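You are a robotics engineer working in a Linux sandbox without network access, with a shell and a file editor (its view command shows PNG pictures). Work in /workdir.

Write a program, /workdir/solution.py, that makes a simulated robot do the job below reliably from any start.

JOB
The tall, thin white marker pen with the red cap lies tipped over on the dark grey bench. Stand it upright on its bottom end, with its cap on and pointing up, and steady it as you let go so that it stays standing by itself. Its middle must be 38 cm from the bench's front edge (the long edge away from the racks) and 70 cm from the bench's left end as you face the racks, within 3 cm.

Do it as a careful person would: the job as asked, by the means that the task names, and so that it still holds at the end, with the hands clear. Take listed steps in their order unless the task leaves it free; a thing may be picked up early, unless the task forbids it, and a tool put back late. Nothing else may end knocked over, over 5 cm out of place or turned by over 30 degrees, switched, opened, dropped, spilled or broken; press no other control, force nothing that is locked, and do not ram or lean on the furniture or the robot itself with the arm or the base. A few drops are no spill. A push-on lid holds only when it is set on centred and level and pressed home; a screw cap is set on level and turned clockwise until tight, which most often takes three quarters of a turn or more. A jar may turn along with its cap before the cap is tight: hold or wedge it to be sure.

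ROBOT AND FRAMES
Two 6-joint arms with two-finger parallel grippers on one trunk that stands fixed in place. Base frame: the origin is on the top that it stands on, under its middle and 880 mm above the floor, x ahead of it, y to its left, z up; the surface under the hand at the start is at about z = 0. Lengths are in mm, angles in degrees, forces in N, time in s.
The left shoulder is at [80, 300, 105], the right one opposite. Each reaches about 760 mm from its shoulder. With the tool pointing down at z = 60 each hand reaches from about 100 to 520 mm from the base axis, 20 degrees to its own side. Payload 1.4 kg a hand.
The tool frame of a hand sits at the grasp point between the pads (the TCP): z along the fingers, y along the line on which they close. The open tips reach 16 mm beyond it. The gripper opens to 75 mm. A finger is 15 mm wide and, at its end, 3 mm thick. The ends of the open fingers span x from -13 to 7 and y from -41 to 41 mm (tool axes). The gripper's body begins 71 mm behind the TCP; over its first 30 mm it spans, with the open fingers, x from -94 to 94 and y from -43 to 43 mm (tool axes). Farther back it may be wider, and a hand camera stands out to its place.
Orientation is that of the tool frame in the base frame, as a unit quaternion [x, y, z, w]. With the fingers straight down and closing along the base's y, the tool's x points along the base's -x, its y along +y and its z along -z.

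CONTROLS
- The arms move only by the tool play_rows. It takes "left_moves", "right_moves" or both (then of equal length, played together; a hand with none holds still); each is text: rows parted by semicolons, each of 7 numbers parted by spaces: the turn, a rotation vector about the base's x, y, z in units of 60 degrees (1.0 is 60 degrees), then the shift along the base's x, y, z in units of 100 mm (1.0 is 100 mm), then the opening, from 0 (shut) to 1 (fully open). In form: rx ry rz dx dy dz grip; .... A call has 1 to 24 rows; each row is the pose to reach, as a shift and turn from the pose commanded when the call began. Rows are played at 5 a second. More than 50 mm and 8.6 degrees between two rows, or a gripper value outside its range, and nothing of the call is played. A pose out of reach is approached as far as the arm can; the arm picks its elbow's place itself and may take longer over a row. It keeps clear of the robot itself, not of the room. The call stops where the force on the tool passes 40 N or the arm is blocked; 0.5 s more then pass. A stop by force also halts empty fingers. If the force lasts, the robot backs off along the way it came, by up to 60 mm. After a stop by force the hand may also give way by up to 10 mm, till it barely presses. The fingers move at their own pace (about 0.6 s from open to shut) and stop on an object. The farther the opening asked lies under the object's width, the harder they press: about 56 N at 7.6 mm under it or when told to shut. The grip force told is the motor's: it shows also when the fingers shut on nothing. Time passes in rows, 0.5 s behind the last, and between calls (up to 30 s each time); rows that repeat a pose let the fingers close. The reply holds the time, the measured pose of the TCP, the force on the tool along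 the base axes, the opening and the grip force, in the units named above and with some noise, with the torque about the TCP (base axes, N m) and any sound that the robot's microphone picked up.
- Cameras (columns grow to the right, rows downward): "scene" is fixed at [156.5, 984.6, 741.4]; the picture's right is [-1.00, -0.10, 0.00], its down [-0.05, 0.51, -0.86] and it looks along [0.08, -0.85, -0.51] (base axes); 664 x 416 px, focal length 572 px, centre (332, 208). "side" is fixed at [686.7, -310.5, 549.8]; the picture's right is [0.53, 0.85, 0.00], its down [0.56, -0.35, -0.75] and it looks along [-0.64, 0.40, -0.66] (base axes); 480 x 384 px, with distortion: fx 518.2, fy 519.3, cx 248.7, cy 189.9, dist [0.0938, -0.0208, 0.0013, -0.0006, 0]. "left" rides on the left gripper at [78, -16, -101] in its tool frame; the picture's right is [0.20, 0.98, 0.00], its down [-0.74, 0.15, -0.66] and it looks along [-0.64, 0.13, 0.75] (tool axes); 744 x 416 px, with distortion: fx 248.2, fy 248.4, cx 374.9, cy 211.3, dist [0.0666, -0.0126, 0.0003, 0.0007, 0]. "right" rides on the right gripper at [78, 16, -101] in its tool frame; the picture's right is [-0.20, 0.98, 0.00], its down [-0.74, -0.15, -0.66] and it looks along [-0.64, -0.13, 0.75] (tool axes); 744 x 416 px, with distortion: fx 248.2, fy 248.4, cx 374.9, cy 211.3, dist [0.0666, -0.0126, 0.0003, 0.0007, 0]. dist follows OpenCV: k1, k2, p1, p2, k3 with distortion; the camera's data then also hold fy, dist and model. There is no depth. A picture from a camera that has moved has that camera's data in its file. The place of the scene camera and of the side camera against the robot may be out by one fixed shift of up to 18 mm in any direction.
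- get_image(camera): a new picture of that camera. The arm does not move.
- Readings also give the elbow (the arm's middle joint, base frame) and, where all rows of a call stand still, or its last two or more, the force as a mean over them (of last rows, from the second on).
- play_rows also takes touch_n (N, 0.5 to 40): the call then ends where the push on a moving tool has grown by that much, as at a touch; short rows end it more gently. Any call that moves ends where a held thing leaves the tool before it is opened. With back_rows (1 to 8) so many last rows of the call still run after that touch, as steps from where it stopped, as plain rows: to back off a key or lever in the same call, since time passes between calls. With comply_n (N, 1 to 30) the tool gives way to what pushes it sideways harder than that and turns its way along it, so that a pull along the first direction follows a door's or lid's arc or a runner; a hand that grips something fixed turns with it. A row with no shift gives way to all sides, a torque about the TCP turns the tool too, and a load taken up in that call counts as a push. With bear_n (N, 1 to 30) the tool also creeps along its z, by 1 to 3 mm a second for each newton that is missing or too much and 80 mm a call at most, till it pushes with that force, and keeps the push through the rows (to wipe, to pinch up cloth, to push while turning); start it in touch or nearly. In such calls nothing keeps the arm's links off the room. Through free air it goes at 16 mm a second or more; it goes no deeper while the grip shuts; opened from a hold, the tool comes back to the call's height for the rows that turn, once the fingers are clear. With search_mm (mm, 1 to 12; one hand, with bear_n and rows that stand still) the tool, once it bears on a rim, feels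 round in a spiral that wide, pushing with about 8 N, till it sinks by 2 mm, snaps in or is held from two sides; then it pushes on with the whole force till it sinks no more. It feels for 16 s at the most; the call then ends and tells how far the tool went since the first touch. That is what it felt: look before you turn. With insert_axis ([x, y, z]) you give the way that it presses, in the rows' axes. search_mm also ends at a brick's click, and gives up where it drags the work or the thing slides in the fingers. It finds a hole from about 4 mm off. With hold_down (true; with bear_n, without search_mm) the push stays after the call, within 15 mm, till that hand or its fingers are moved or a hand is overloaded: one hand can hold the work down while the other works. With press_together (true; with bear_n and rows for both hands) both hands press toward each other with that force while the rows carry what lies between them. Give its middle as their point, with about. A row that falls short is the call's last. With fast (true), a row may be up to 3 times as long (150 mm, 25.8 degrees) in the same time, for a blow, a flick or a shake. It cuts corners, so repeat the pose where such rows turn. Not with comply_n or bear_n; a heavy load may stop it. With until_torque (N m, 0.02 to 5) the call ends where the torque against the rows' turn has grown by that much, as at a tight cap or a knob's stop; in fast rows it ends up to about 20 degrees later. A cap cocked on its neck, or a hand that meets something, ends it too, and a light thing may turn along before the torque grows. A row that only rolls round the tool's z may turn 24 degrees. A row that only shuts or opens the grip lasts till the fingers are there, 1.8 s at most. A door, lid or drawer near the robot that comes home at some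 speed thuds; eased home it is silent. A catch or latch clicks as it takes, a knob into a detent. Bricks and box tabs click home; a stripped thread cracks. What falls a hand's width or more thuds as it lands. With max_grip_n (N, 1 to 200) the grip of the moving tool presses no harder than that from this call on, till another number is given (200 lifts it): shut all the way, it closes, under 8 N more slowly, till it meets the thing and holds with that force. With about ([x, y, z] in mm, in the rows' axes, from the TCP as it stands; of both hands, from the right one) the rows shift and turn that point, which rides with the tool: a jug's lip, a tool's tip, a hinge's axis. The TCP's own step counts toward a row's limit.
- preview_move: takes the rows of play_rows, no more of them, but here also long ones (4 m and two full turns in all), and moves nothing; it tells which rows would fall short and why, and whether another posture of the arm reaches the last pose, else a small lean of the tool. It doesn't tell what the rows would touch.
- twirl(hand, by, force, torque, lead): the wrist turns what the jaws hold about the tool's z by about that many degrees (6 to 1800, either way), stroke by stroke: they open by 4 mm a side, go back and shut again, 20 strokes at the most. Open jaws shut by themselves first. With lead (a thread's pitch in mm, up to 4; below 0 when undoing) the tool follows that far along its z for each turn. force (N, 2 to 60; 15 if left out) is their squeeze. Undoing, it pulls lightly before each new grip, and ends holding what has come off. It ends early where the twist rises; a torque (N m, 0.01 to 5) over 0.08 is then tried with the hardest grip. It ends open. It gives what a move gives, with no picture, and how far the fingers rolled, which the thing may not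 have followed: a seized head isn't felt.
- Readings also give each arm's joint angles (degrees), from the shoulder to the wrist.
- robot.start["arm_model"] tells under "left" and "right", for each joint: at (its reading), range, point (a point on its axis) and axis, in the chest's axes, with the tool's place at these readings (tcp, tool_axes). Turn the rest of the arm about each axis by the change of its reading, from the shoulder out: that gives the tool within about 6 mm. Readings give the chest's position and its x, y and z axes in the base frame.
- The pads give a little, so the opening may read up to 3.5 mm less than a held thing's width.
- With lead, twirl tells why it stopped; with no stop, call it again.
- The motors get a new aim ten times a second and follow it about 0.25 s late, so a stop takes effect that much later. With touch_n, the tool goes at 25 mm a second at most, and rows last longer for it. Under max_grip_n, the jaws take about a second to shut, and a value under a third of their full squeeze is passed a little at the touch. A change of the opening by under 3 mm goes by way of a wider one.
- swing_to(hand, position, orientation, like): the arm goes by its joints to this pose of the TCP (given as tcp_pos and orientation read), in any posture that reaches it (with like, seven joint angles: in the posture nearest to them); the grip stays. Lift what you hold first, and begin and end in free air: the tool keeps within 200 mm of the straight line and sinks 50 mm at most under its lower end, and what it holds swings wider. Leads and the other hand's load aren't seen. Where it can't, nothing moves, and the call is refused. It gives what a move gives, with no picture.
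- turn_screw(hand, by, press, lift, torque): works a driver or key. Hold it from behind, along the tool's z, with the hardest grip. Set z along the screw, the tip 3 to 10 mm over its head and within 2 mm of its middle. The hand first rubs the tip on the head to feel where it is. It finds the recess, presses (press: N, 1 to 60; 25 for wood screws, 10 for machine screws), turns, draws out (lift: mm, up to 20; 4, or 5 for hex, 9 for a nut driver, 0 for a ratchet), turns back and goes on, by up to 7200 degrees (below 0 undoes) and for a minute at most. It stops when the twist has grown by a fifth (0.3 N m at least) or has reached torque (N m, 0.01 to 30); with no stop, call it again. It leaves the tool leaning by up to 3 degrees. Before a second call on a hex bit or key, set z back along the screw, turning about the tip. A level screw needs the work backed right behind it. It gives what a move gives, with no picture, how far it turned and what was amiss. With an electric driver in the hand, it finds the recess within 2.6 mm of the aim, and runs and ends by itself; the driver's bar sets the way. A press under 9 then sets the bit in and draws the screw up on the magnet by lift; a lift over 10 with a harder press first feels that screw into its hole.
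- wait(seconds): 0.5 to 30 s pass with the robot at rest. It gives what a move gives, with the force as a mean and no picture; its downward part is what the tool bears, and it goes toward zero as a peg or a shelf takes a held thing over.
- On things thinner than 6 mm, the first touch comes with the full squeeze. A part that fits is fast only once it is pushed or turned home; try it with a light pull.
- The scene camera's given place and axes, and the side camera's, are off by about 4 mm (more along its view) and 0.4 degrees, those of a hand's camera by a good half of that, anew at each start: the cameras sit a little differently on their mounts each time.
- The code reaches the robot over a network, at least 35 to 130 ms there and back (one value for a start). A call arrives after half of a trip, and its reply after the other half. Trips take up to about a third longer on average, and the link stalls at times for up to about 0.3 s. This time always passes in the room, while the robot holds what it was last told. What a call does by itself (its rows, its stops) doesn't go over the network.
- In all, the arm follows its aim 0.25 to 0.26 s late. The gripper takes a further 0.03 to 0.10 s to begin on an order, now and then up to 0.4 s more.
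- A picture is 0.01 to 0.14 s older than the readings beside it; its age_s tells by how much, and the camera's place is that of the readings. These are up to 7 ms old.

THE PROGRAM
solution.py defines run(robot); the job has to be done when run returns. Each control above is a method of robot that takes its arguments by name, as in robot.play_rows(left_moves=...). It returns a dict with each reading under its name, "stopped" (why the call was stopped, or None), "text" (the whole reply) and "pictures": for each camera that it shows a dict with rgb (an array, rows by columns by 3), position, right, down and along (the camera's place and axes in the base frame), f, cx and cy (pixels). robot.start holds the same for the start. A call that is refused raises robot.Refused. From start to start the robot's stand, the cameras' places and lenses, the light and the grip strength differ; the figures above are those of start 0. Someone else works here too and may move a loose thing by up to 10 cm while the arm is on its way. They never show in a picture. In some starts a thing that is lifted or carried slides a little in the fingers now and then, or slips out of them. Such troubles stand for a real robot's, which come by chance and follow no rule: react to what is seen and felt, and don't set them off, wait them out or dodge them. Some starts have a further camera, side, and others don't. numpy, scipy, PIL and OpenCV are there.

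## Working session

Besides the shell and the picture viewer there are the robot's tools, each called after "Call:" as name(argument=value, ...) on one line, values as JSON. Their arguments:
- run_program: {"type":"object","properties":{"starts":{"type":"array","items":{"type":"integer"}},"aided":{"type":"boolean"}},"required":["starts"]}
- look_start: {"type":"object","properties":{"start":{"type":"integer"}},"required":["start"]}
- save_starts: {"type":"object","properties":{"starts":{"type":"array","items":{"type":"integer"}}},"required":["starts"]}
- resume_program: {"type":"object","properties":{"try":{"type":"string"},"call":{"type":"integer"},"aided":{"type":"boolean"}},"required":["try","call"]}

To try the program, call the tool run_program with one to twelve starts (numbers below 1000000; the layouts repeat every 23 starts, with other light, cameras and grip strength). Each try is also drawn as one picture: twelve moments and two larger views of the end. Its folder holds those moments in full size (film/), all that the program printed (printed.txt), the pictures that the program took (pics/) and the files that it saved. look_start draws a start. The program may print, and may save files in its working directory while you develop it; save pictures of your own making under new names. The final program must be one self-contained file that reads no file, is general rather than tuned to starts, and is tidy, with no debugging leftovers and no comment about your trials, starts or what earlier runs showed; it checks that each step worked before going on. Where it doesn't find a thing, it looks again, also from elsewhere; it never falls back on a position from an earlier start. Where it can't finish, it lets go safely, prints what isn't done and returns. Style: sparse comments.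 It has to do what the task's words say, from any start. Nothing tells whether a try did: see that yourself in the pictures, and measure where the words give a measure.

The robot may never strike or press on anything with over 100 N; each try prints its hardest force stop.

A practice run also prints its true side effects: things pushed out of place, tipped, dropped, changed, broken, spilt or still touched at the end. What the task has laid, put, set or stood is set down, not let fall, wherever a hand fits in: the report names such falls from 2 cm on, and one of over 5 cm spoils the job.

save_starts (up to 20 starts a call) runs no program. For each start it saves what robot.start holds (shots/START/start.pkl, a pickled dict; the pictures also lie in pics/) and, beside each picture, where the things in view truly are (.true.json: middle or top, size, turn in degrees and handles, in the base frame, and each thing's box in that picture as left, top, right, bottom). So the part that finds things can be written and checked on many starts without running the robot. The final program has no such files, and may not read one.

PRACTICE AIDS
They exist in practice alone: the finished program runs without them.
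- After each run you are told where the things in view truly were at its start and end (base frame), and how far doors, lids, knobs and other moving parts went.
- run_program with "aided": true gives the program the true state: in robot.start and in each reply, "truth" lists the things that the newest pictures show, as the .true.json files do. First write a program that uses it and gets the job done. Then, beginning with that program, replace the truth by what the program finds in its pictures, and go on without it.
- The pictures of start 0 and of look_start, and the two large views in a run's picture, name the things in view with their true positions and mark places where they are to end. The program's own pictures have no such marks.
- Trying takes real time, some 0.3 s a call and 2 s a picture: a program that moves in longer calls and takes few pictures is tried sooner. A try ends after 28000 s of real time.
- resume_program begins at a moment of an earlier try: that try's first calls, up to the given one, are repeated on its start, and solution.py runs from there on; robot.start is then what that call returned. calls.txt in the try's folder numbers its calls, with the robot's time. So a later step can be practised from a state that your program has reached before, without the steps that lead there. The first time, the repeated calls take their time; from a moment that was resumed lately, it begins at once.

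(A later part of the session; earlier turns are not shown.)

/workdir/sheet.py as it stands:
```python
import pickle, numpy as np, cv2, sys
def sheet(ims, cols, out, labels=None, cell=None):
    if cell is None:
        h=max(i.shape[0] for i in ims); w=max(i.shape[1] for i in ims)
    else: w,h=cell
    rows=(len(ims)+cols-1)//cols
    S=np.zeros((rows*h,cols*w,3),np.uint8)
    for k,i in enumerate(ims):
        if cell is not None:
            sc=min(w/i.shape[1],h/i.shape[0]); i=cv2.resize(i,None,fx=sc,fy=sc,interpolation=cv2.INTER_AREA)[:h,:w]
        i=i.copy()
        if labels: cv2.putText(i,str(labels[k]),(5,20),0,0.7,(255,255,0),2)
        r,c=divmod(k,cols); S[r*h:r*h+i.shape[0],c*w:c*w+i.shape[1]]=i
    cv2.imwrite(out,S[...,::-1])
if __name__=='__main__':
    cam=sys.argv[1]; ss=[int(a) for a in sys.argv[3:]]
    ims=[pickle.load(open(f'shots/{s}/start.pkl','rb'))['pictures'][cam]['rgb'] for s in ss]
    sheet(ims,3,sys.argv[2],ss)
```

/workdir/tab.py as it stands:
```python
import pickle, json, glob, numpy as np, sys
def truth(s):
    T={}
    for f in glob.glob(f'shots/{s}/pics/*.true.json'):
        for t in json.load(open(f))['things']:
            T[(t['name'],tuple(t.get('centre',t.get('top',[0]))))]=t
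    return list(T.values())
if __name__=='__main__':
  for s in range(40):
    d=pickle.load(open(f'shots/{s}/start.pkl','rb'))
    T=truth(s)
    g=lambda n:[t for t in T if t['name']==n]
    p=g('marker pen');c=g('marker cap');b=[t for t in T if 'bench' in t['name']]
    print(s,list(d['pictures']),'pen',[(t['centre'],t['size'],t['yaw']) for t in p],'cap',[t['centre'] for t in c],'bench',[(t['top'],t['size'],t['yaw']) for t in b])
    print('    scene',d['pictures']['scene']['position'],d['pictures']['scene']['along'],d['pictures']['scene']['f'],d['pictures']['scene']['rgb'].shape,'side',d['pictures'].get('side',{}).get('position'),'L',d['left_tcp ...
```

View /workdir/dev/a.png

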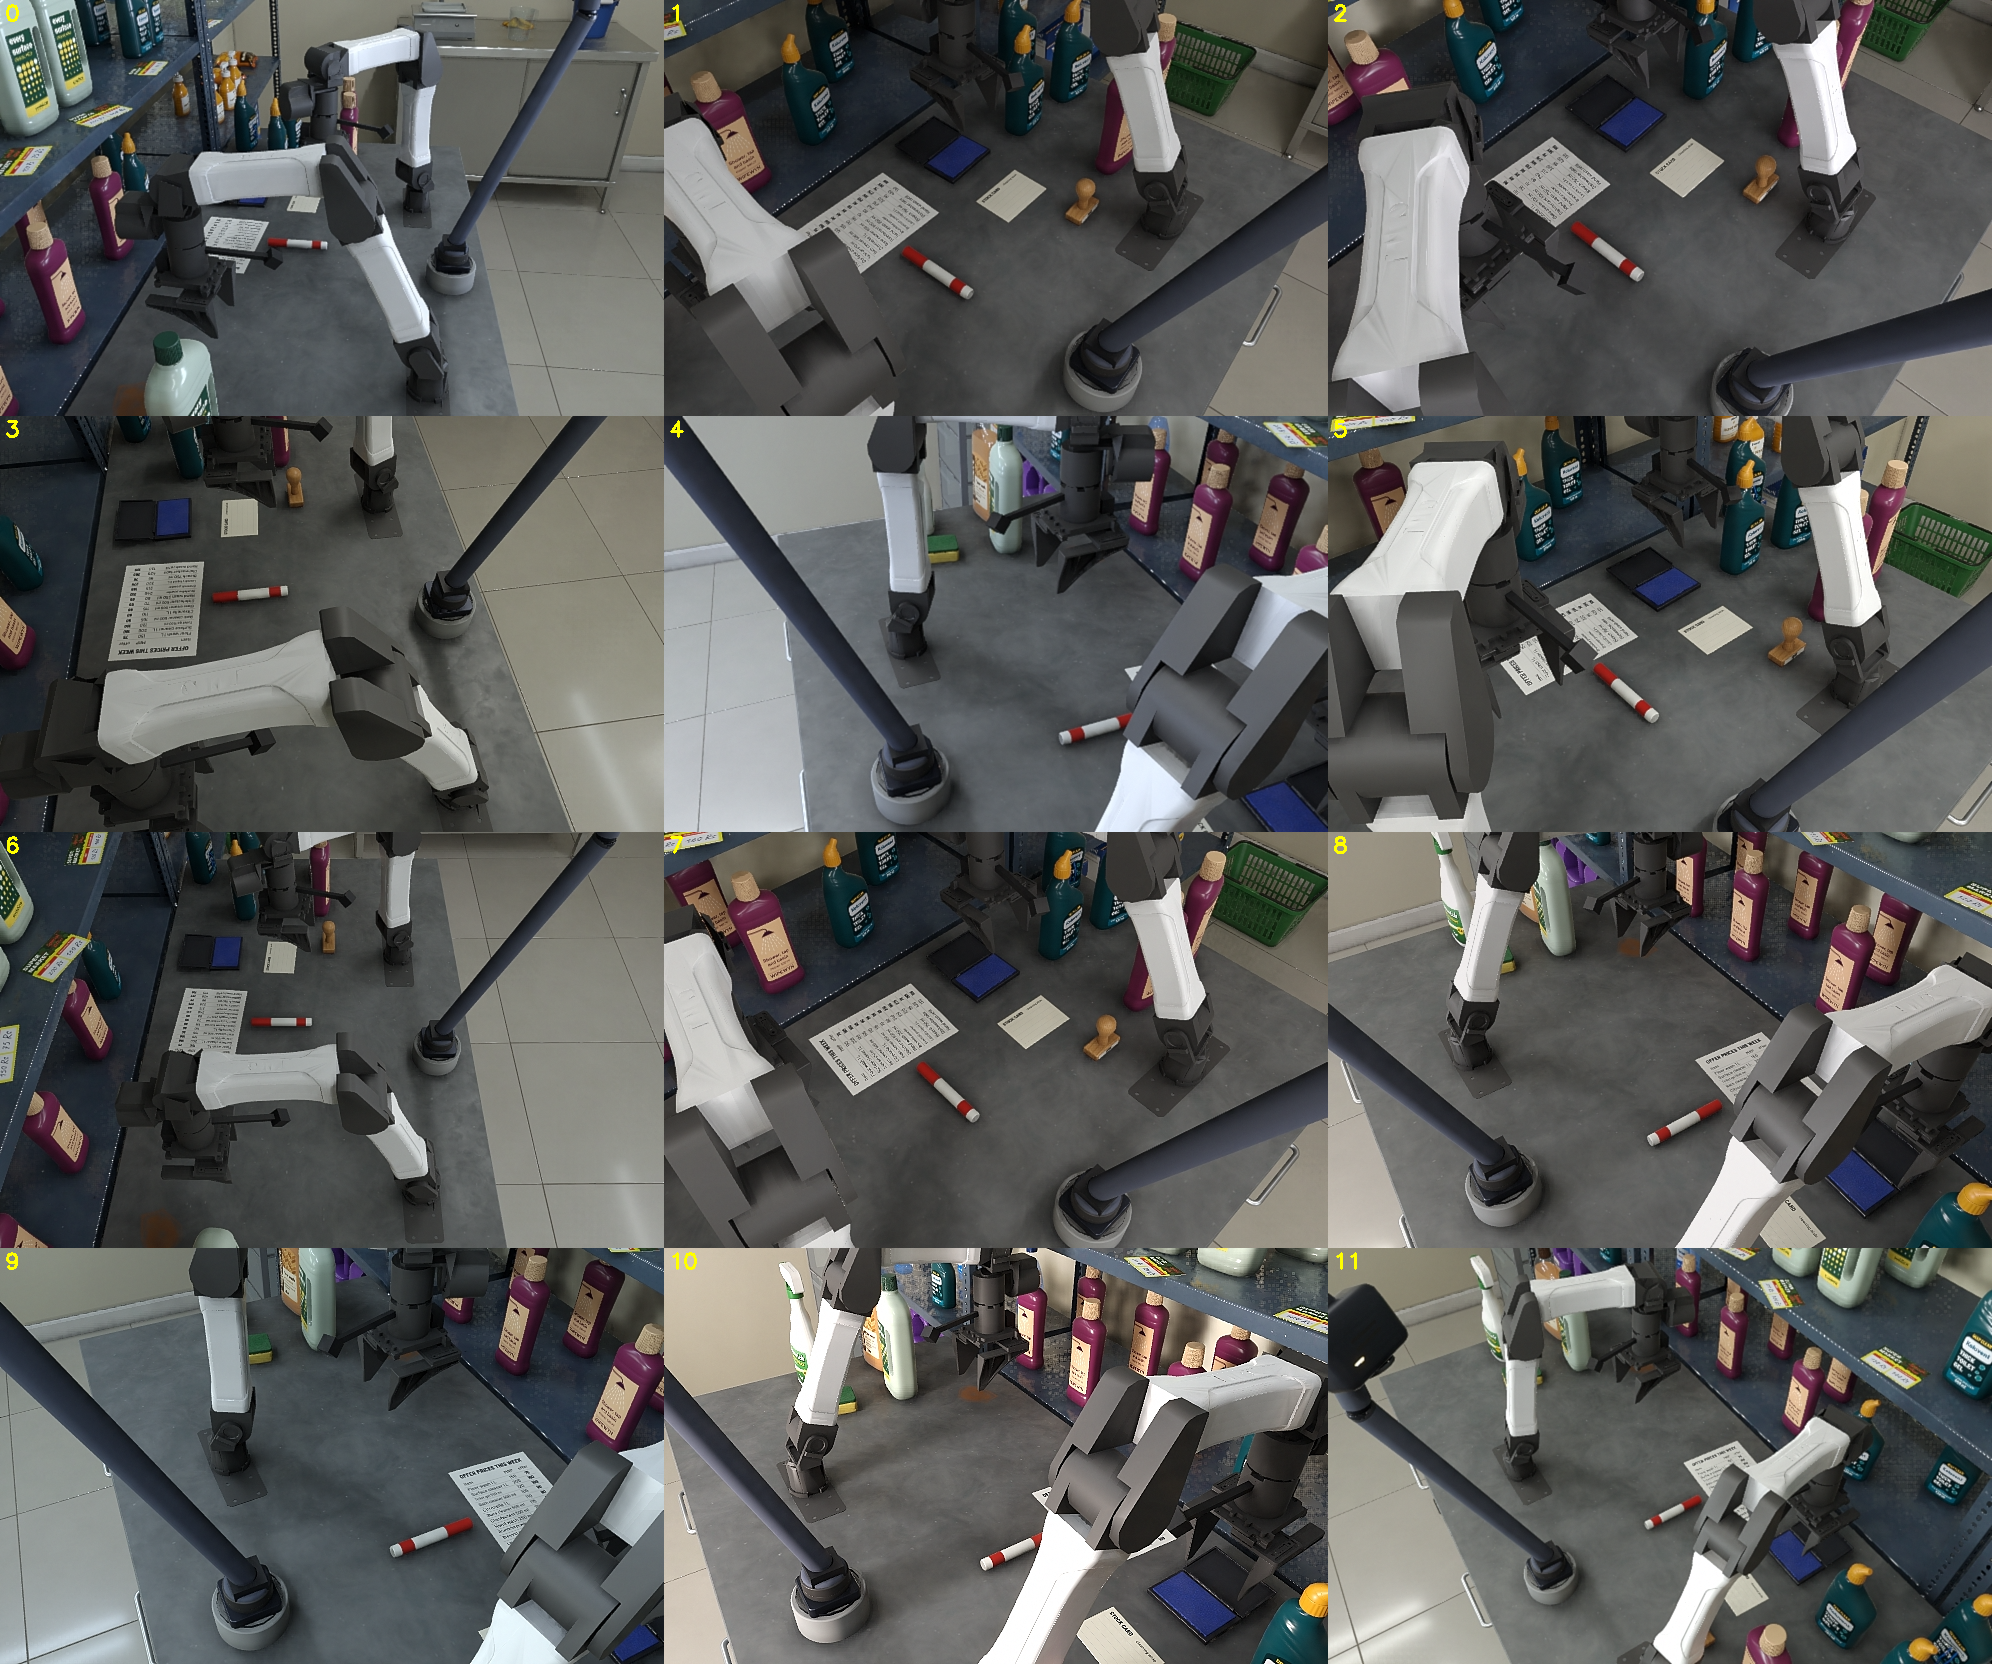

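View /workdir/dev/b.png

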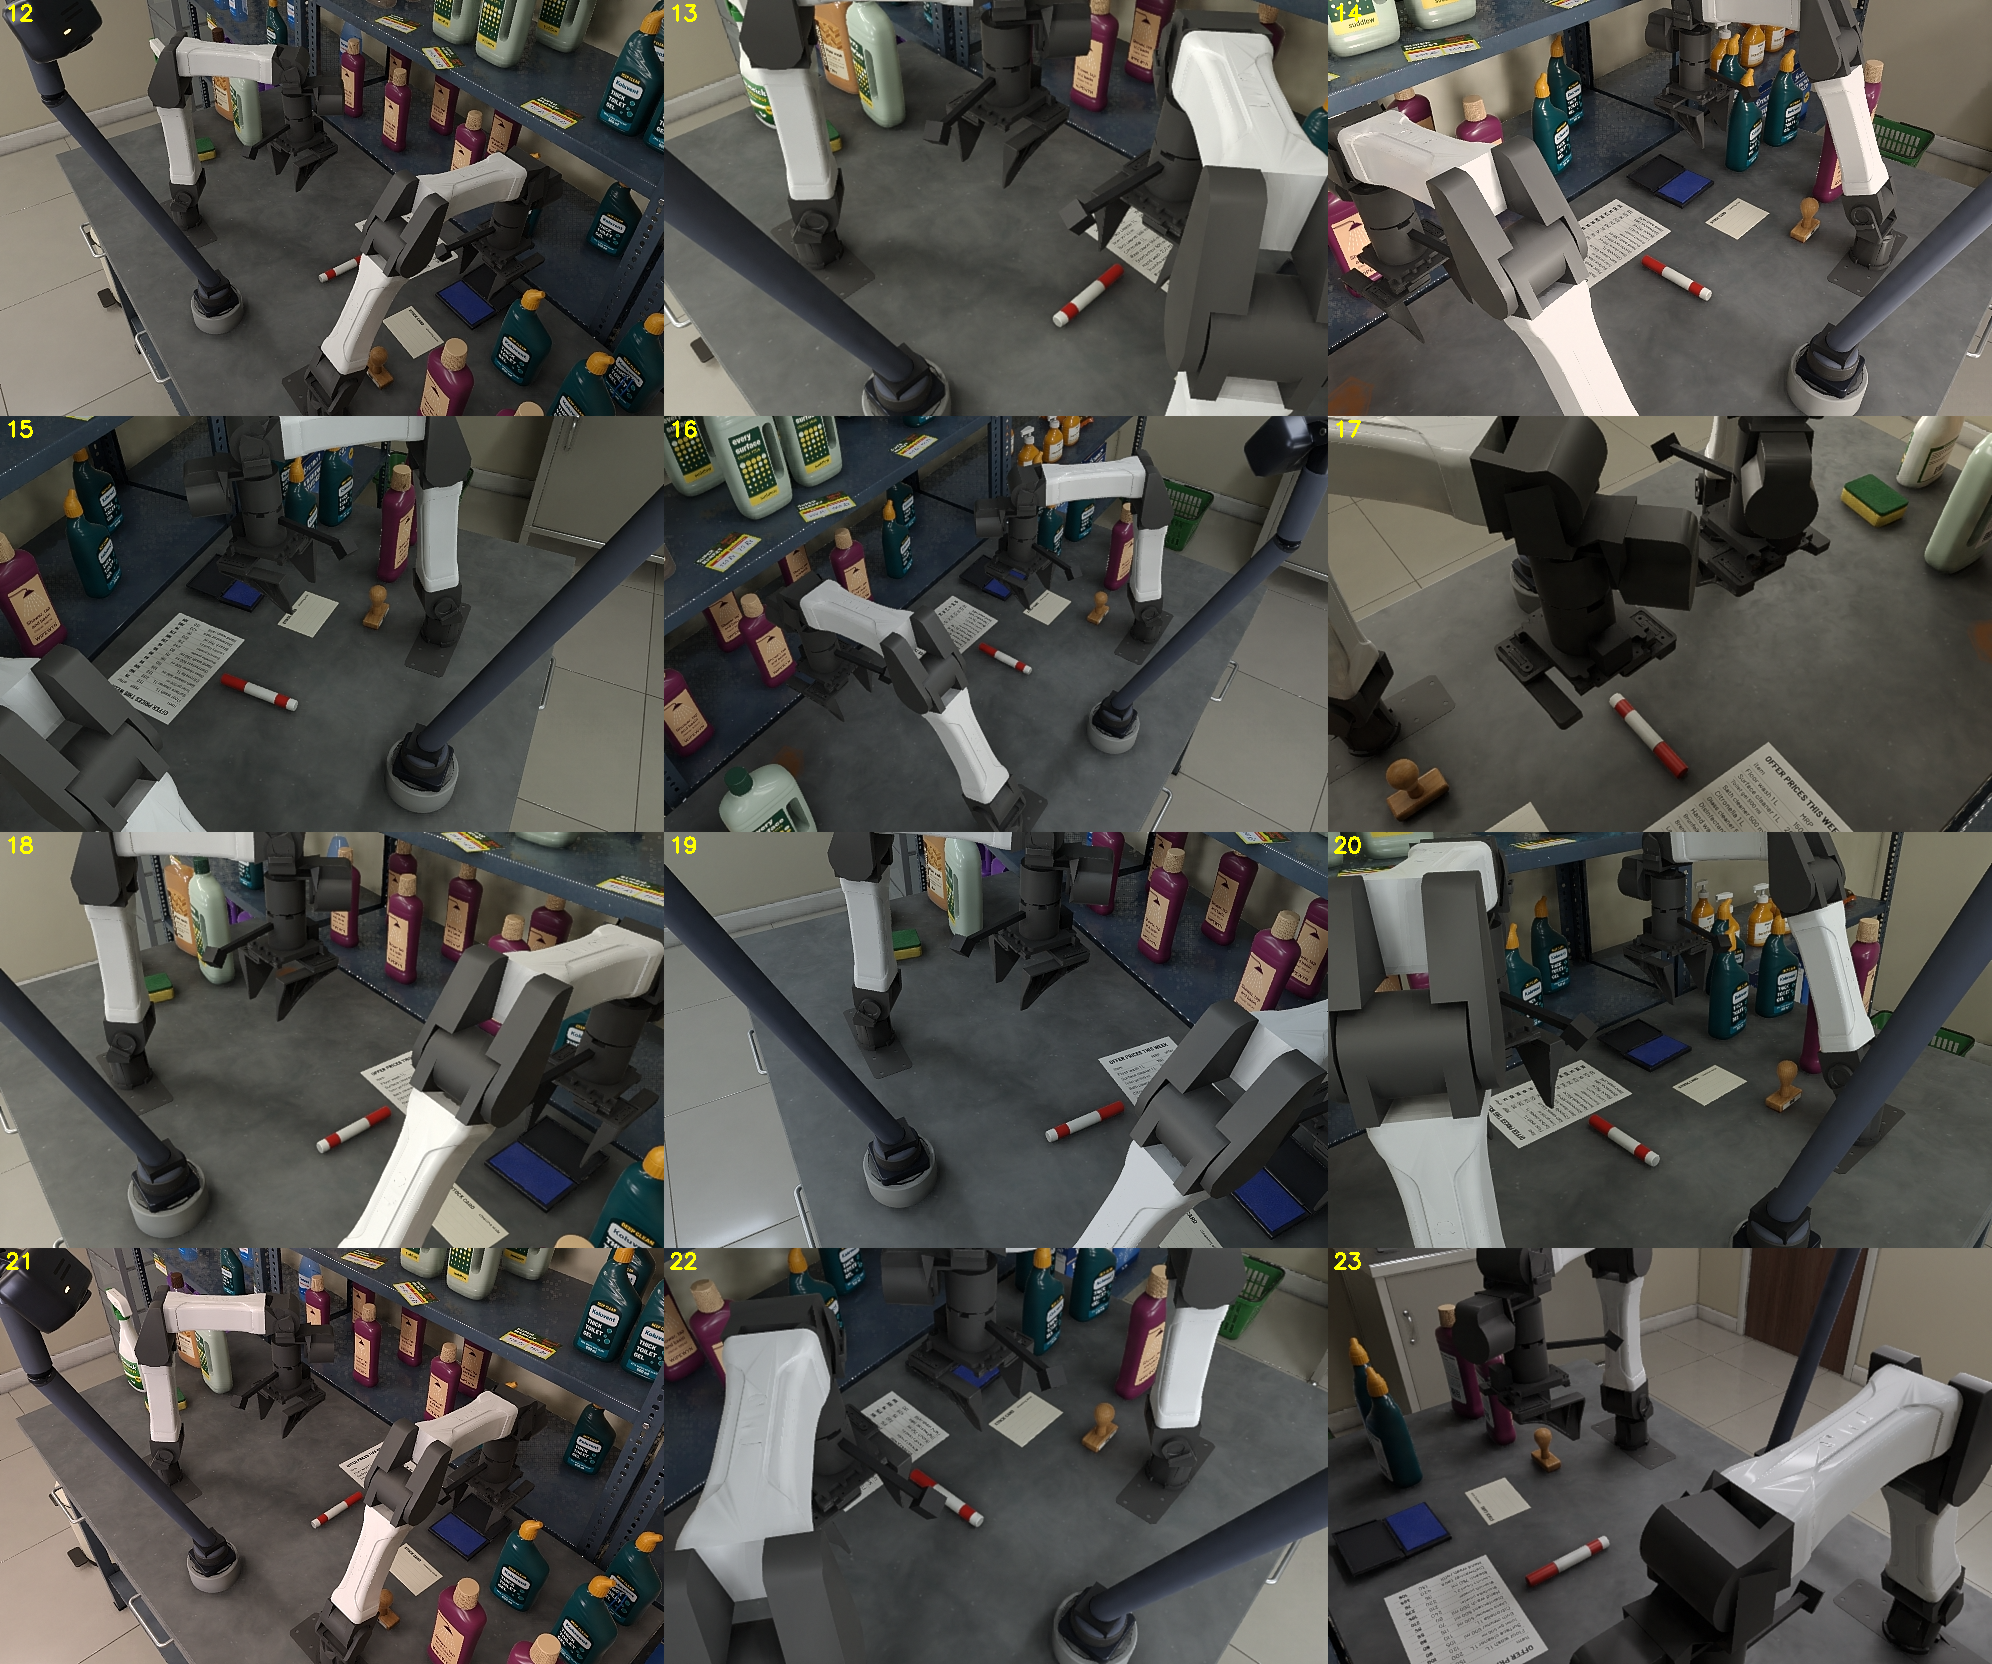

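View /workdir/dev/c.png

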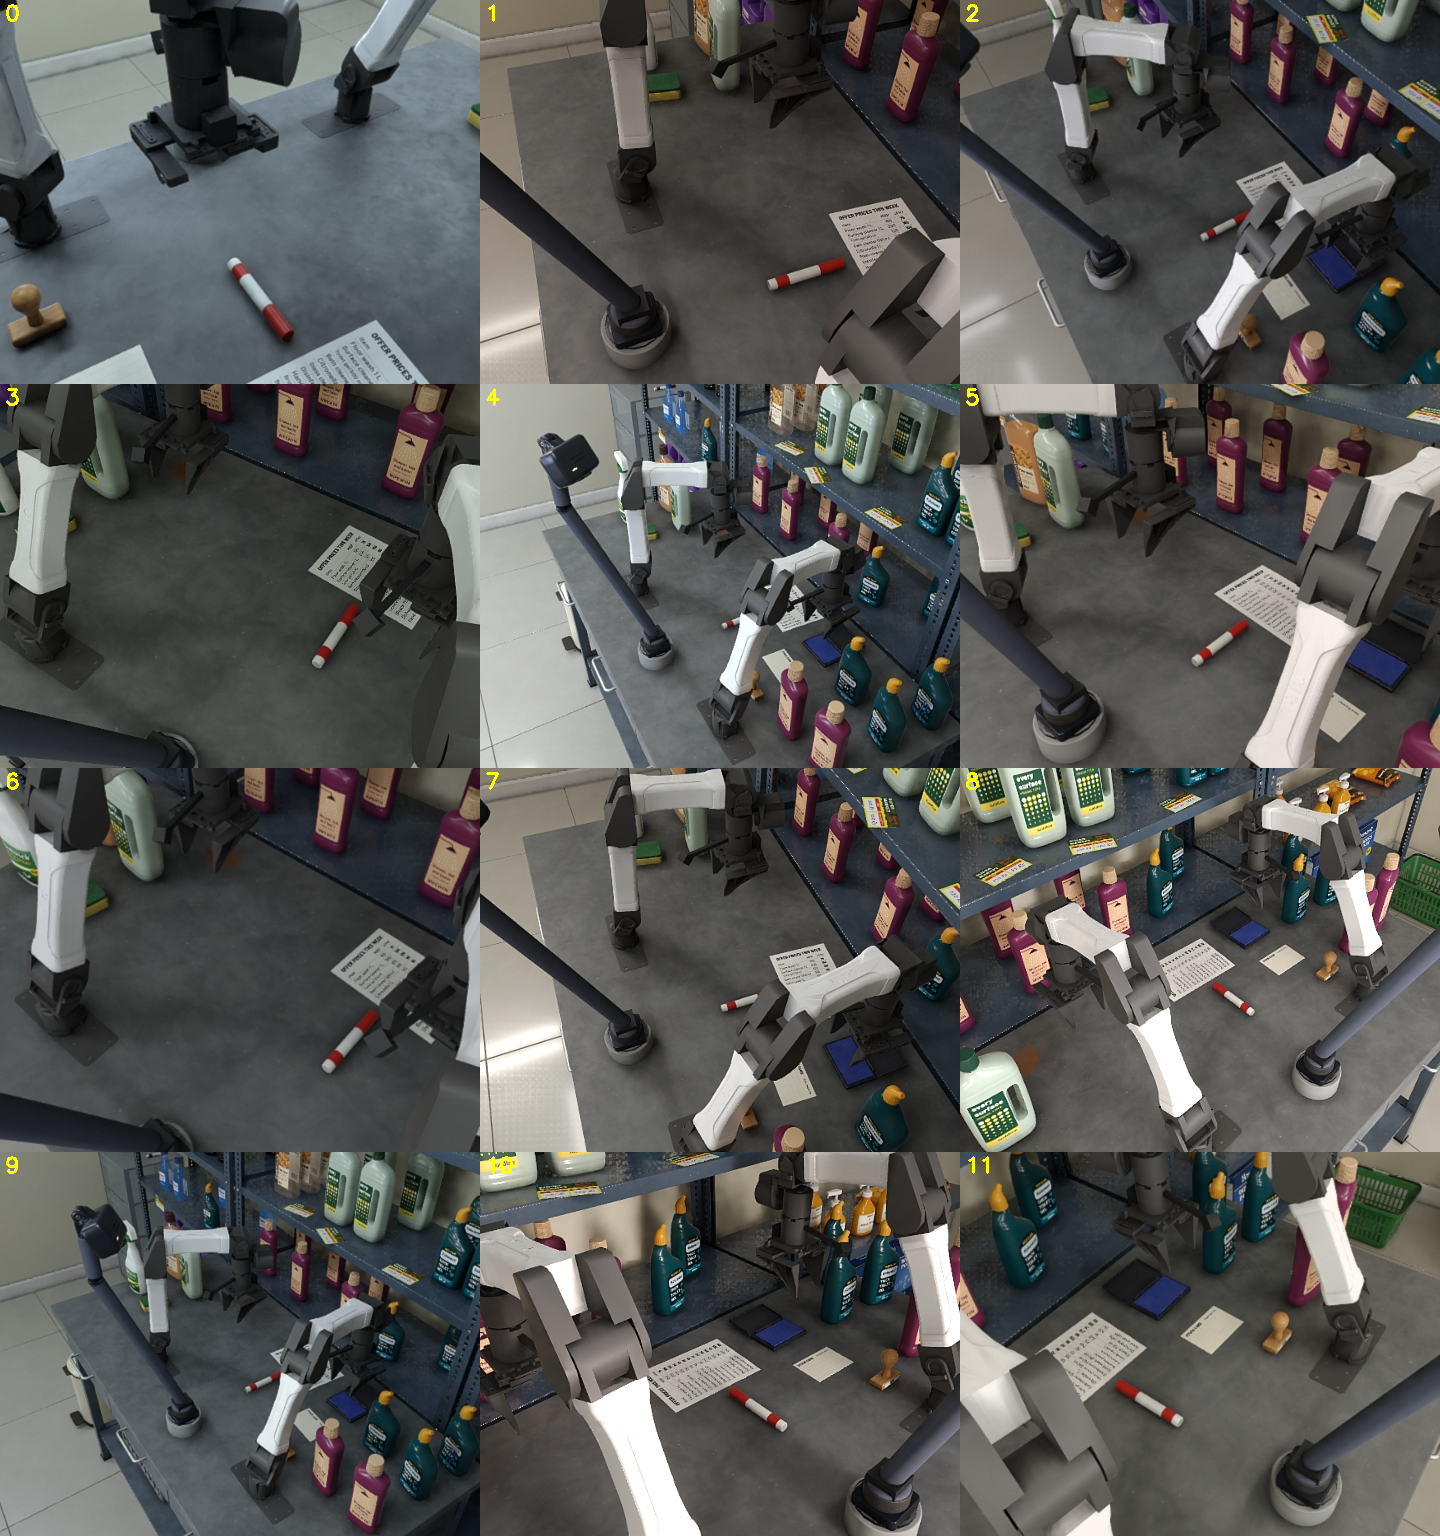

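```bash
cd /workdir; cat > geo.py <<'E'
import numpy as np, cv2
from scipy.spatial.transform import Rotation as Rot
def camR(p): 
    R=np.array([p['right'],p['down'],p['along']],float).T
    u,_,v=np.linalg.svd(R); return u@v
def KD(p):
    return np.array([[p['f'],0,p['cx']],[0,p.get('fy',p['f']),p['cy']],[0,0,1.]]), np.array(p.get('dist',[0]*5),float)
def proj(p,X,R=None,t=None):
    R=camR(p) if R is None else R; t=np.array(p['position']) if t is None else t
    K,D=KD(p); Y=(np.atleast_2d(X)-t)@R
    x=Y[:,0]/Y[:,2]; y=Y[:,1]/Y[:,2]; r=x*x+y*y
    k=1+D[0]*r+D[1]*r*r+D[4]*r**3
    xd=x*k+2*D[2]*x*y+D[3]*(r+2*x*x); yd=y*k+D[2]*(r+2*y*y)+2*D[3]*x*y
    return np.c_[K[0,0]*xd+K[0,2],K[1,1]*yd+K[1,2]]
E
cat > chk.py <<'E'
import pickle,json,numpy as np
from geo import *
np.set_printoptions(precision=1,suppress=True,linewidth=200)
for s in range(16):
    d=pickle.load(open(f'shots/{s}/start.pkl','rb'))
    out=[]
    for c,p in d['pictures'].items():
        T=json.load(open(f'shots/{s}/pics/000_{c}.true.json'))['things']
        for t in T:
            if t['name'] in('price list',) and 'box' in t:
                uv=proj(p,np.array(t['corners'])); b=np.r_[uv.min(0),uv.max(0)]
                out.append(f"{c} {np.array(t['box'])-b}")
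    print(s,' | '.join(out))
E
python3 chk.py; python3 sheet.py right dev/a.png 0 1 2 3 13 17; python3 sheet.py left dev/b.png 1 2 4 13 17 22
```

```text
0 scene [23.2  6.  -2.   5.9] | right [ -0.8   0.6 -36.6  -2.4] | left [109.5  44.8  25.6  19.4] | side [  19.6    0.   -25.2 -147.4]
1 scene [ 18.9   2.5   4.5 -12.5] | right [  0.7 -20.1 -79.8 -11.6] | left [ 34.5   5.4  12.7 -10.9] | side [ -5.5   5.6 -40.9 -29.3]
2 scene [30.5  6.7 -2.6 -2.8] | right [  -4.1   36.3 -125.6    9.2] | left [-1.9 -1.6 -2.4  7.7] | side [  0.9  -2.9 -27.1 -15.7]
3 scene [-5.9  0.8 -4.2  1.5] | right [ 4.8 -9.3  7.2  2. ] | left [130.3   9.4 -13.8  16.3] | side [ -1.4  -2.  -31.6  -4.1]
4 scene [  4.7  19.6 -61.6 -74.7] | right [-11.   25.4 -79.2  -3.1] | left [-3.2 -7.2 -2.1 -7.4] | side [12.6 10.3 -0.7  4.9]
5 scene [19.8  5.   0.9  4.9] | right [  10.5   22.8 -120.     7.1] | left [-8.1 -0.2 -3.6 -4.6] | side [ -1.4   1.  -44.6  -1.7]
6 scene [  2.   -2.1  -2.1 -12.5] | right [14.8 -5.2 25.6 10.4] | left [129.7  14.3   3.9  -8.6] | side [  6.4   2.3 -37.6   2.7]
7 scene [4.3 6.6 2.7 7.7] | right [ 10.5  13.9 -82.4   5.4] | left [-13.1   2.1  -6.4  -4.2] | side [ -3.    2.7 -25.5  -4.1]
8 
9 scene [  7.9  -3.6 -41.2 -23.4] | right [  4.6   6.7 -83.4   2.5] | left [ -0.4 -10.1   2.9  -5.7] | side [ 5.4  5.5  4.4 -1. ]
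10 
11 scene [ -4.3   4.3 -37.1  -3.2] | right [  9.1  24.1 -81.4   7.1] | left [-18.9   6.3 -11.4   6.3] | side [ 34.1   2.9   0.9 -16.2]
12 scene [-0.5 10.2 -3.5 -1.2] | right [  -0.7    4.9 -124.6   -4.8] | left [ 18.2 -17.9   9.2  -8.7] | side [ 99.6  12.4  -2.8 -32.2]
13 scene [  2.3  20.8 -79.1 -12.5] | right [-0.3 -7.  -2.8 -0.7] | left [-12.2 -13.   -3.5  -5. ] | side [43.5  4.3  2.8  6.2]
14 
15 scene [ 7.1  7.7 -3.1  7.9] | right [10.9 13.  16.5 15. ] | left [126.3  25.7 -40.9  28.7] | side [ 9.3  1.5  0.3 -2.8]
```

View /workdir/dev/a.png

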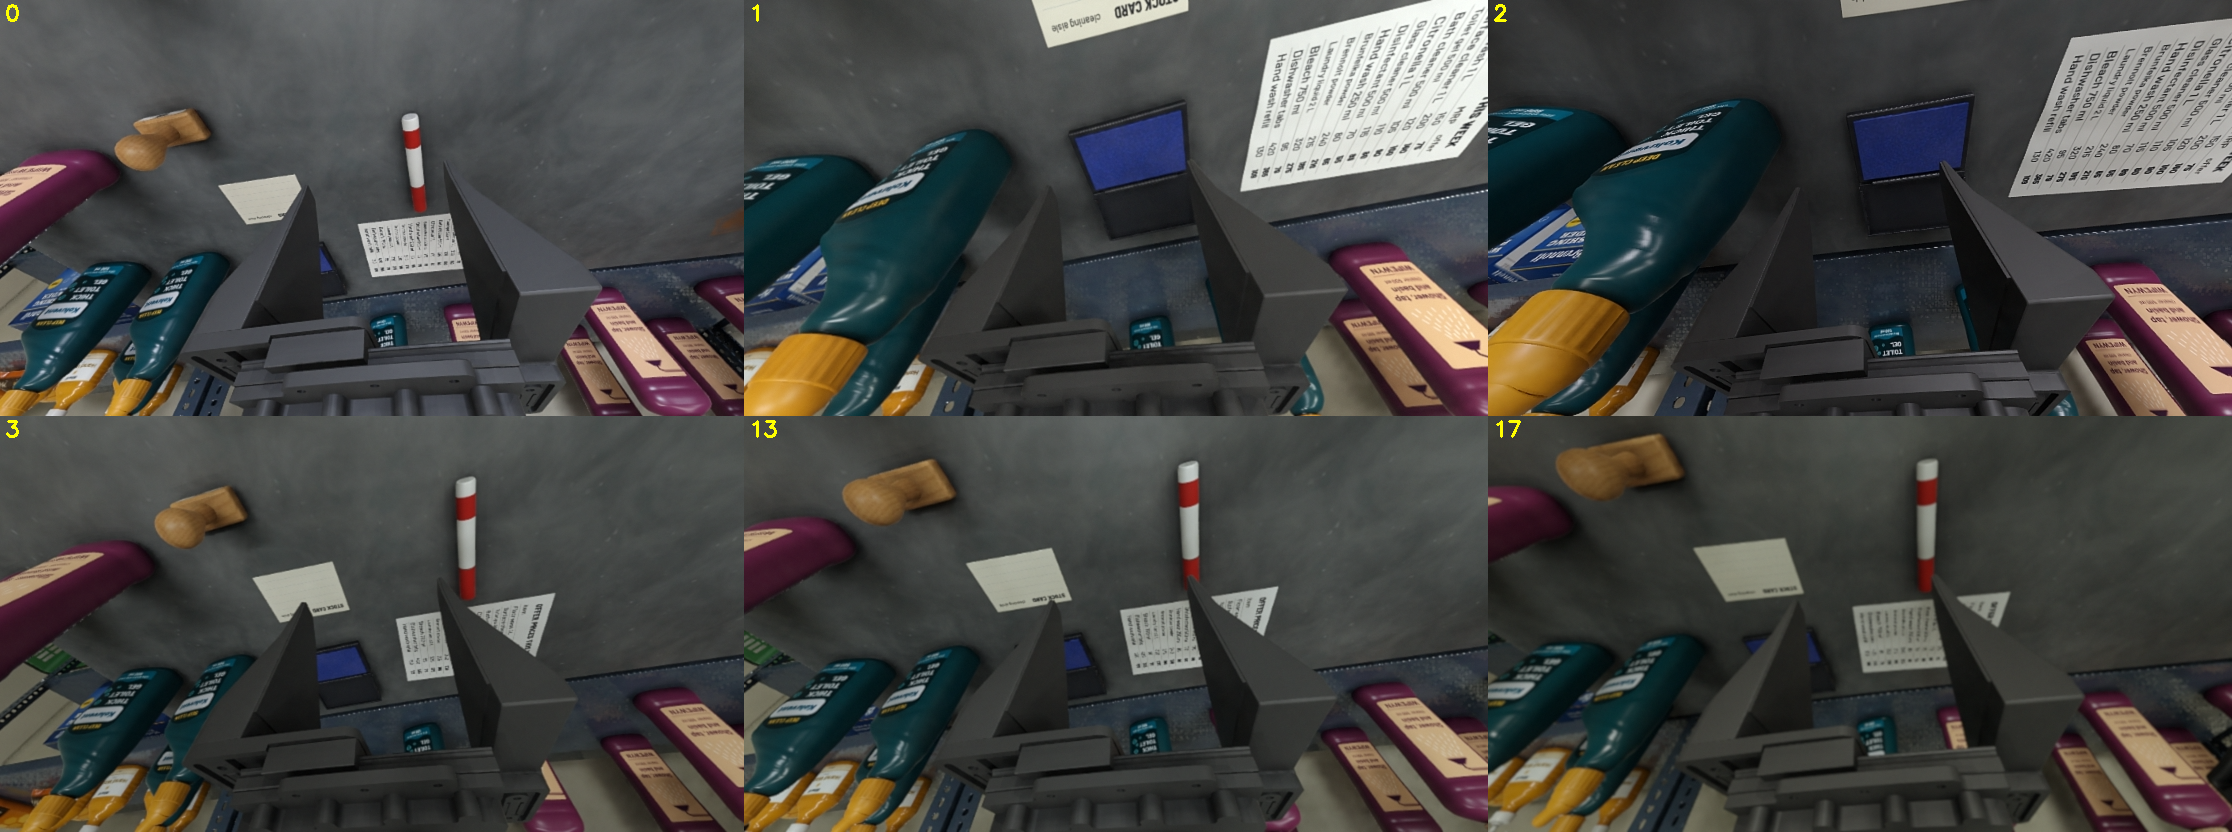

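```bash
cd /workdir; cat > kin.py <<'E'
import numpy as np
from scipy.spatial.transform import Rotation as Rot
from scipy.optimize import least_squares
J=[0,1,3,4,5,6]
def rv(v): return Rot.from_rotvec(v).as_matrix()
class Arm:
    def __init__(s,start,side):
        m=start['arm_model'][side]; c=np.array(start['chest position'])
        s.q0=np.radians(m['at'])[J]; s.lim=np.radians(m['range'])[J]
        s.pt=np.array(m['point'])[J]+c; s.ax=np.array(m['axis'])[J]; s.ax/=np.linalg.norm(s.ax,axis=1)[:,None]
        s.p0=np.array(m['tcp'])+c; u,_,v=np.linalg.svd(np.array(m['tool_axes']).T); s.R0=u@v
    def fk(s,q,full=False):
        R=np.eye(3); t=np.zeros(3); P=[];A=[]
        for i in range(6):
            P.append(R@s.pt[i]+t); A.append(R@s.ax[i])
            Ri=rv(s.ax[i]*(q[i]-s.q0[i])); t=R@(s.pt[i]-Ri@s.pt[i])+t; R=R@Ri
        if full: return R@s.p0+t,R@s.R0,np.array(P),np.array(A)
        return R@s.p0+t,R@s.R0
    def ik(s,p,R,q):
        q=np.array(q,float)
        for _ in range(60):
            pp,RR,P,A=s.fk(q,True)
            e=np.r_[p-pp,200*Rot.from_matrix(R@RR.T).as_rotvec()]
            if np.abs(e).max()<0.05: break
            Jm=np.c_[np.cross(A,pp-P),200*A].T
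            dq=np.linalg.solve(Jm.T@Jm+25*np.eye(6),Jm.T@e); q+=dq*min(1,0.4/np.abs(dq).max())
        return q,np.abs(e).max(),np.degrees(np.minimum(q-s.lim[:,0],s.lim[:,1]-q))
def tool(z,y):
    z=np.array(z,float);z/=np.linalg.norm(z); y=np.array(y,float); y-=z*(y@z); y/=np.linalg.norm(y)
    return np.c_[np.cross(y,z),y,z]
E
cat > t1.py <<'E'
import pickle
from kin import *
np.set_printoptions(precision=0,suppress=True,linewidth=200)
d=pickle.load(open('shots/0/start.pkl','rb'))
for side in ('right','left'):
  a=Arm(d,side)
  for p in ([345,-91,9],[295,10,9],[295,-41,9]):
    for t in (20,30,40,45):
        T=np.radians(t);R=tool([-np.sin(T),0,-np.cos(T)],[0,1,0])
        q,e,m=a.ik(np.array(p),R,a.q0); 
        q2,e2,m2=a.ik(np.array(p)+[0,0,60],R,a.q0)
        print(side,p,t,np.degrees(q),round(e,1),round(m.min()),'| up',round(m2.min()), a.fk(q,True)[2][3:5].ravel())
a=Arm(d,'right')
for g in ([305,0,75],[255,100,75],[255,50,75]):
  for az in (0,30,50,70,90):
    T=np.radians(35);A=np.radians(az);R=tool([np.cos(T)*np.cos(A),np.cos(T)*np.sin(A),-np.sin(T)],[-np.sin(A),np.cos(A),0])
    q,e,m=a.ik(np.array(g),R,a.q0);print(g,az,np.degrees(q),round(e,1),round(m.min()),a.fk(q,True)[2][2:5].ravel())
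E
python3 t1.py
```

```text
right [345, -91, 9] 20 [29. 47. 71. 80. 81. 27.] 0.0 8 | up -4 [463. -80. 221. 476. -73. 138.]
right [345, -91, 9] 30 [27. 58. 57. 92. 77. 24.] 0.0 -4 | up -16 [496. -76. 197. 498. -75. 113.]
right [345, -91, 9] 40 [ 26.  70.  40. 107.  74.  21.] 0.0 -19 | up -33 [526. -71. 167. 514. -77.  84.]
right [345, -91, 9] 45 [ 26.  78.  27. 117.  72.  19.] 0.0 -29 | up -50 [538. -70. 150. 520. -78.  69.]
right [295, 10, 9] 20 [43. 51. 63. 80. 77. 41.] 0.0 8 | up -5 [407.  23. 222. 421.  36. 140.]
right [295, 10, 9] 30 [41. 61. 50. 92. 71. 37.] 0.0 -4 | up -18 [439.  29. 199. 444.  34. 115.]
right [295, 10, 9] 40 [ 40.  75.  30. 108.  66.  32.] 0.0 -20 | up -27 [467.  36. 170. 461.  31.  87.]
right [295, 10, 9] 45 [ 39.  83.  17. 118.  64.  30.] 5.1 -30 | up -44 [475.  35. 154. 464.  27.  71.]
right [295, -41, 9] 20 [38. 43. 78. 75. 78. 36.] 0.0 13 | up 1 [409. -28. 221. 423. -18. 139.]
right [295, -41, 9] 30 [36. 52. 67. 86. 73. 32.] 0.0 2 | up -9 [442. -23. 198. 445. -20. 114.]
right [295, -41, 9] 40 [35. 62. 55. 97. 69. 28.] 0.0 -9 | up -20 [470. -17. 169. 462. -23.  86.]
right [295, -41, 9] 45 [ 34.  67.  49. 104.  67.  25.] 0.0 -16 | up -26 [483. -15. 152. 469. -24.  70.]
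left [345, -91, 9] 20 [ 46.  76.  17. 100.  76.  44.] 30.7 -12 | up -23 [427. -74. 215. 442. -89. 134.]
left [345, -91, 9] 30 [ 44.  82.  10. 109.  69.  40.] 46.3 -21 | up -31 [441. -66. 192. 449. -73. 109.]
left [345, -91, 9] 40 [ 42.  88.   4. 119.  64.  36.] 61.4 -31 | up -39 [451. -58. 164. 449. -56.  80.]
left [345, -91, 9] 45 [ 42.  91.   1. 123.  61.  33.] 68.3 -35 | up -43 [455. -55. 150. 447. -48.  67.]
left [295, 10, 9] 20 [41. 48. 69. 78. 77. 39.] 0.0 10 | up -2 [408.  -3. 222. 422. -15. 140.]
left [295, 10, 9] 30 [39. 57. 58. 89. 72. 35.] 0.0 -1 | up -13 [440.  -9. 199. 444. -13. 115.]
left [295, 10, 9] 40 [ 38.  68.  43. 102.  67.  31.] 0.0 -14 | up -28 [468. -15. 170. 462. -10.  86.]
left [295, 10, 9] 45 [ 37.  76.  32. 111.  65.  28.] 0.0 -23 | up -35 [480. -18. 153. 468.  -9.  71.]
left [295, -41, 9] 20 [46. 58. 51. 85. 76. 44.] 0.0 3 | up -12 [406. -54. 222. 420. -68. 141.]
left [295, -41, 9] 30 [ 44.  71.  31. 101.  70.  40.] 0.0 -13 | up -30 [437. -61. 199. 442. -66. 116.]
left [295, -41, 9] 40 [ 42.  81.  18. 113.  64.  35.] 14.5 -25 | up -37 [454. -57. 170. 450. -54.  86.]
left [295, -41, 9] 45 [ 42.  84.  14. 117.  62.  33.] 18.2 -29 | up -42 [460. -53. 156. 452. -46.  73.]
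[305, 0, 75] 0 [ 66.   8. 118.  24. 138.  52.] 0.0 40 [  84. -247.  366.  179.  -34.  270.  208.   31.  226.]
[305, 0, 75] 30 [ 59.  -3. 135.  -3. 113.  17.] 0.0 40 [  62. -296.  368.  179. -105.  253.  222.  -34.  237.]
[305, 0, 75] 50 [ 51.  -6. 138.  -7.  91.   1.] 0.0 37 [  56. -305.  368.  196. -132.  249.  248.  -67.  239.]
[305, 0, 75] 70 [ 43.  -4. 135.  -3.  68. -16.] 0.0 40 [  62. -298.  368.  225. -144.  252.  285.  -88.  238.]
[305, 0, 75] 90 [ 38.   3. 126.  10.  50. -37.] 0.0 48 [  85. -280.  369.  267. -141.  262.  329.  -93.  232.]
[255, 100, 75] 0 [ 78.  28.  90.  46. 143.  70.] 0.0 35 [  89. -160.  339.  140.   80.  277.  152.  137.  218.]
[255, 100, 75] 30 [ 74.  12. 116.   6. 125.  29.] 0.0 53 [  81. -227.  363.  144.   -6.  258.  166.   71.  235.]
[255, 100, 75] 50 [ 69.   8. 124.  -5. 105.  11.] 0.0 51 [  80. -249.  367.  162.  -40.  250.  192.   37.  238.]
[255, 100, 75] 70 [ 62.   7. 125.  -6.  83.  -5.] 0.0 50 [  84. -255.  367.  189.  -58.  249.  228.   16.  239.]
[255, 100, 75] 90 [ 56.  10. 120.   0.  63. -21.] 0.0 55 [  97. -246.  365.  223.  -58.  254.  269.   10.  237.]
[255, 50, 75] 0 [ 76.  17. 105.  39. 143.  67.] 0.0 35 [  83. -205.  357.  139.   27.  277.  153.   86.  219.]
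[255, 50, 75] 30 [ 71.   2. 128.   3. 123.  27.] 0.0 47 [  70. -271.  369.  142.  -57.  257.  167.   20.  235.]
[255, 50, 75] 50 [ 65.  -2. 134.  -6. 102.   9.] 0.0 41 [  64. -291.  369.  158.  -89.  250.  193.  -14.  238.]
[255, 50, 75] 70 [ 57.  -2. 134.  -6.  80.  -7.] 0.0 41 [  65. -292.  369.  185. -105.  250.  229.  -35.  239.]
[255, 50, 75] 90 [ 51.   2. 129.   2.  59. -25.] 0.0 46 [  78. -278.  369.  220. -103.  256.  272.  -40.  236.]
```

```bash
cd /workdir; cat > t2.py <<'E'
from tab import *
import collections
G=collections.defaultdict(list)
for s in range(40):
    T=truth(s); b=[t for t in T if 'bench' in t['name']][0]['top']
    for t in T:
        c=t.get('centre',t.get('top')); r=np.array(c[:2])-b[:2]+[277,10]
        G[(t['name'],)+tuple((r/10).round().astype(int)*10)].append((s,c[2],t.get('size')))
for k in sorted(G,key=lambda k:(k[2],k[1])):
    if 'cap' not in k[0]: print(k[0],int(k[1]),int(k[2]),len(G[k]),G[k][0][1:])
E
python3 t2.py
```

```text
dented toilet cleaner bottle 580 -620 22 (94.0, [88.0, 54.0, 189.0])
bathroom cleaner bottle 260 -610 4 (115.0, [78.0, 45.0, 230.0])
toilet cleaner bottle 440 -610 27 (94.0, [88.0, 54.0, 189.0])
bathroom cleaner bottle 250 -480 40 (115.0, [78.0, 45.0, 230.0])
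toilet cleaner bottle 450 -470 36 (94.0, [88.0, 54.0, 189.0])
rubber stamp 230 -340 40 (39.0, [62.0, 32.0, 78.0])
ink pad 480 -310 40 (6.0, [110.0, 72.0, 12.0])
ink pad lid 560 -310 37 (12.0, None)
stock card 350 -300 40 (0.0, [105.0, 74.0, 0.0])
toilet cleaner bottle 750 -200 3 (94.0, [88.0, 54.0, 189.0])
marker pen 330 -90 40 (9.0, [18.0, 17.0, 122.0])
price list 500 -90 13 (0.0, None)
price list 510 -90 23 (0.0, None)
pen drawer 70 10 1 (-116.0, None)
pricing bench 280 10 40 (0.0, [1380.0, 703.0])
bathroom cleaner bottle 720 230 13 (115.0, [78.0, 45.0, 230.0])
bathroom cleaner bottle 730 440 3 (115.0, [78.0, 45.0, 230.0])
surface cleaner bottle 400 480 18 (131.0, [111.0, 60.0, 261.0])
sponge 240 490 9 (16.0, None)
floor cleaner bottle 420 640 6 (131.0, [106.0, 57.0, 261.0])
```

```bash
cd /workdir; cat > lib0.py <<'E'
import pickle
class Bot:
    def __init__(s,robot):
        s.r=robot; s.last=robot.start; s.log=[('start',robot.start)]
        s.arm={k:Arm(robot.start,k) for k in('left','right')}
        s.grip={'left':1.0,'right':1.0}
    def pose(s,k): return np.array(s.last[k+'_tcp_pos']),Rot.from_quat(s.last[k+'_orientation']).as_matrix()
    def q(s,k): return np.radians(s.last[k+'_joint angles'])[J]
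    def follow(s,k,poses,grip=None,**kw):
        if grip is not None: s.grip[k]=grip
        p0,R0=s.pose(k)
        for i in range(0,len(poses),24):
            ch=poses[i:i+24]
            rows=[' '.join('%.4f'%v for v in np.r_[Rot.from_matrix(R@R0.T).as_rotvec(degrees=True)/60,(p-p0)/100,s.grip[k]]) for p,R in ch]
            s.last=s.r.play_rows(**{k+'_moves':'; '.join(rows)},**kw); s.log.append(('move',s.last))
            if s.last['stopped']: print('STOP',s.last['stopped']); break
            p0,R0=ch[-1]
    def line(s,k,p,R,step=30,hold=1,**kw):
        p0,R0=s.pose(k); w=Rot.from_matrix(R@R0.T).as_rotvec(); p=np.array(p,float)
        n=int(max(1,np.ceil(np.linalg.norm(p-p0)/step),np.ceil(np.degrees(np.linalg.norm(w))/7)))
        s.follow(k,[(p0+(p-p0)*t,rv(w*t)@R0) for t in list(np.arange(1,n+1)/n)+[1]*hold],**kw)
    def joints(s,k,q,**kw):
        a=s.arm[k]; q0=s.q(k); n=1
        while True:
            P=[a.fk(q0+(q-q0)*t) for t in np.arange(n+1)/n]
            if all(np.linalg.norm(A[0]-B[0])<35 and Rot.from_matrix(A[1]@B[1].T).magnitude()<0.125 for A,B in zip(P,P[1:])): break
            n+=1
        s.follow(k,P[1:]+P[-1:],**kw)
    def to(s,k,p,R,**kw):
        q,e,m=s.arm[k].ik(np.array(p,float),R,s.q(k)); print('to',k,np.round(p),np.degrees(q).round(),round(e,1),m.min().round())
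        s.joints(k,q,**kw); print('   err',(s.pose(k)[0]-p).round(1),Rot.from_matrix(s.pose(k)[1]@R.T).as_rotvec(degrees=True).round(1))
    def pic(s,c,tag=''):
        s.last=s.r.get_image(camera=c); s.log.append(('pic '+c+' '+tag,s.last)); return s.last['pictures'][c]
    def save(s): pickle.dump(s.log,open('log.pkl','wb'))
def aim(az,pitch):
    A=np.radians(az);T=np.radians(pitch)
    return tool([np.cos(T)*np.cos(A),np.cos(T)*np.sin(A),-np.sin(T)],[-np.sin(A),np.cos(A),0])
def polar(k,az,r,z): return np.array([60+r*np.cos(np.radians(az)),(300 if k=='left' else -300)+r*np.sin(np.radians(az)),z])
E
cat > e1.py <<'E'
def run(robot):
    b=Bot(robot)
    try:
        for az in (-45,-10,25,60,90,120):
            b.to('left',polar('left',az,250,290),aim(az,62)); b.pic('left',f'sweep{az}')
        b.to('left',polar('left',-10,250,290),aim(-10,62))
        b.to('right',polar('right',45,250,290),aim(45,62)); b.pic('right')
        b.to('right',[300,-30,120],aim(50,20)); b.pic('right')
        b.to('left',polar('left',-50,250,160),aim(-55,45)); b.pic('left')
        b.pic('scene'); b.pic('side')
        b.to('right',[300,-30,120],aim(20,20)); b.pic('left')
        b.to('right',[300,-30,120],aim(80,20)); b.pic('left')
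        b.to('right',[300,-30,120],aim(50,20),grip=0.2); b.pic('left'); b.pic('right')
        print(b.last['text'])
    finally: b.save()
E
cat kin.py lib0.py e1.py > solution.py
```

```text
(no output)
```

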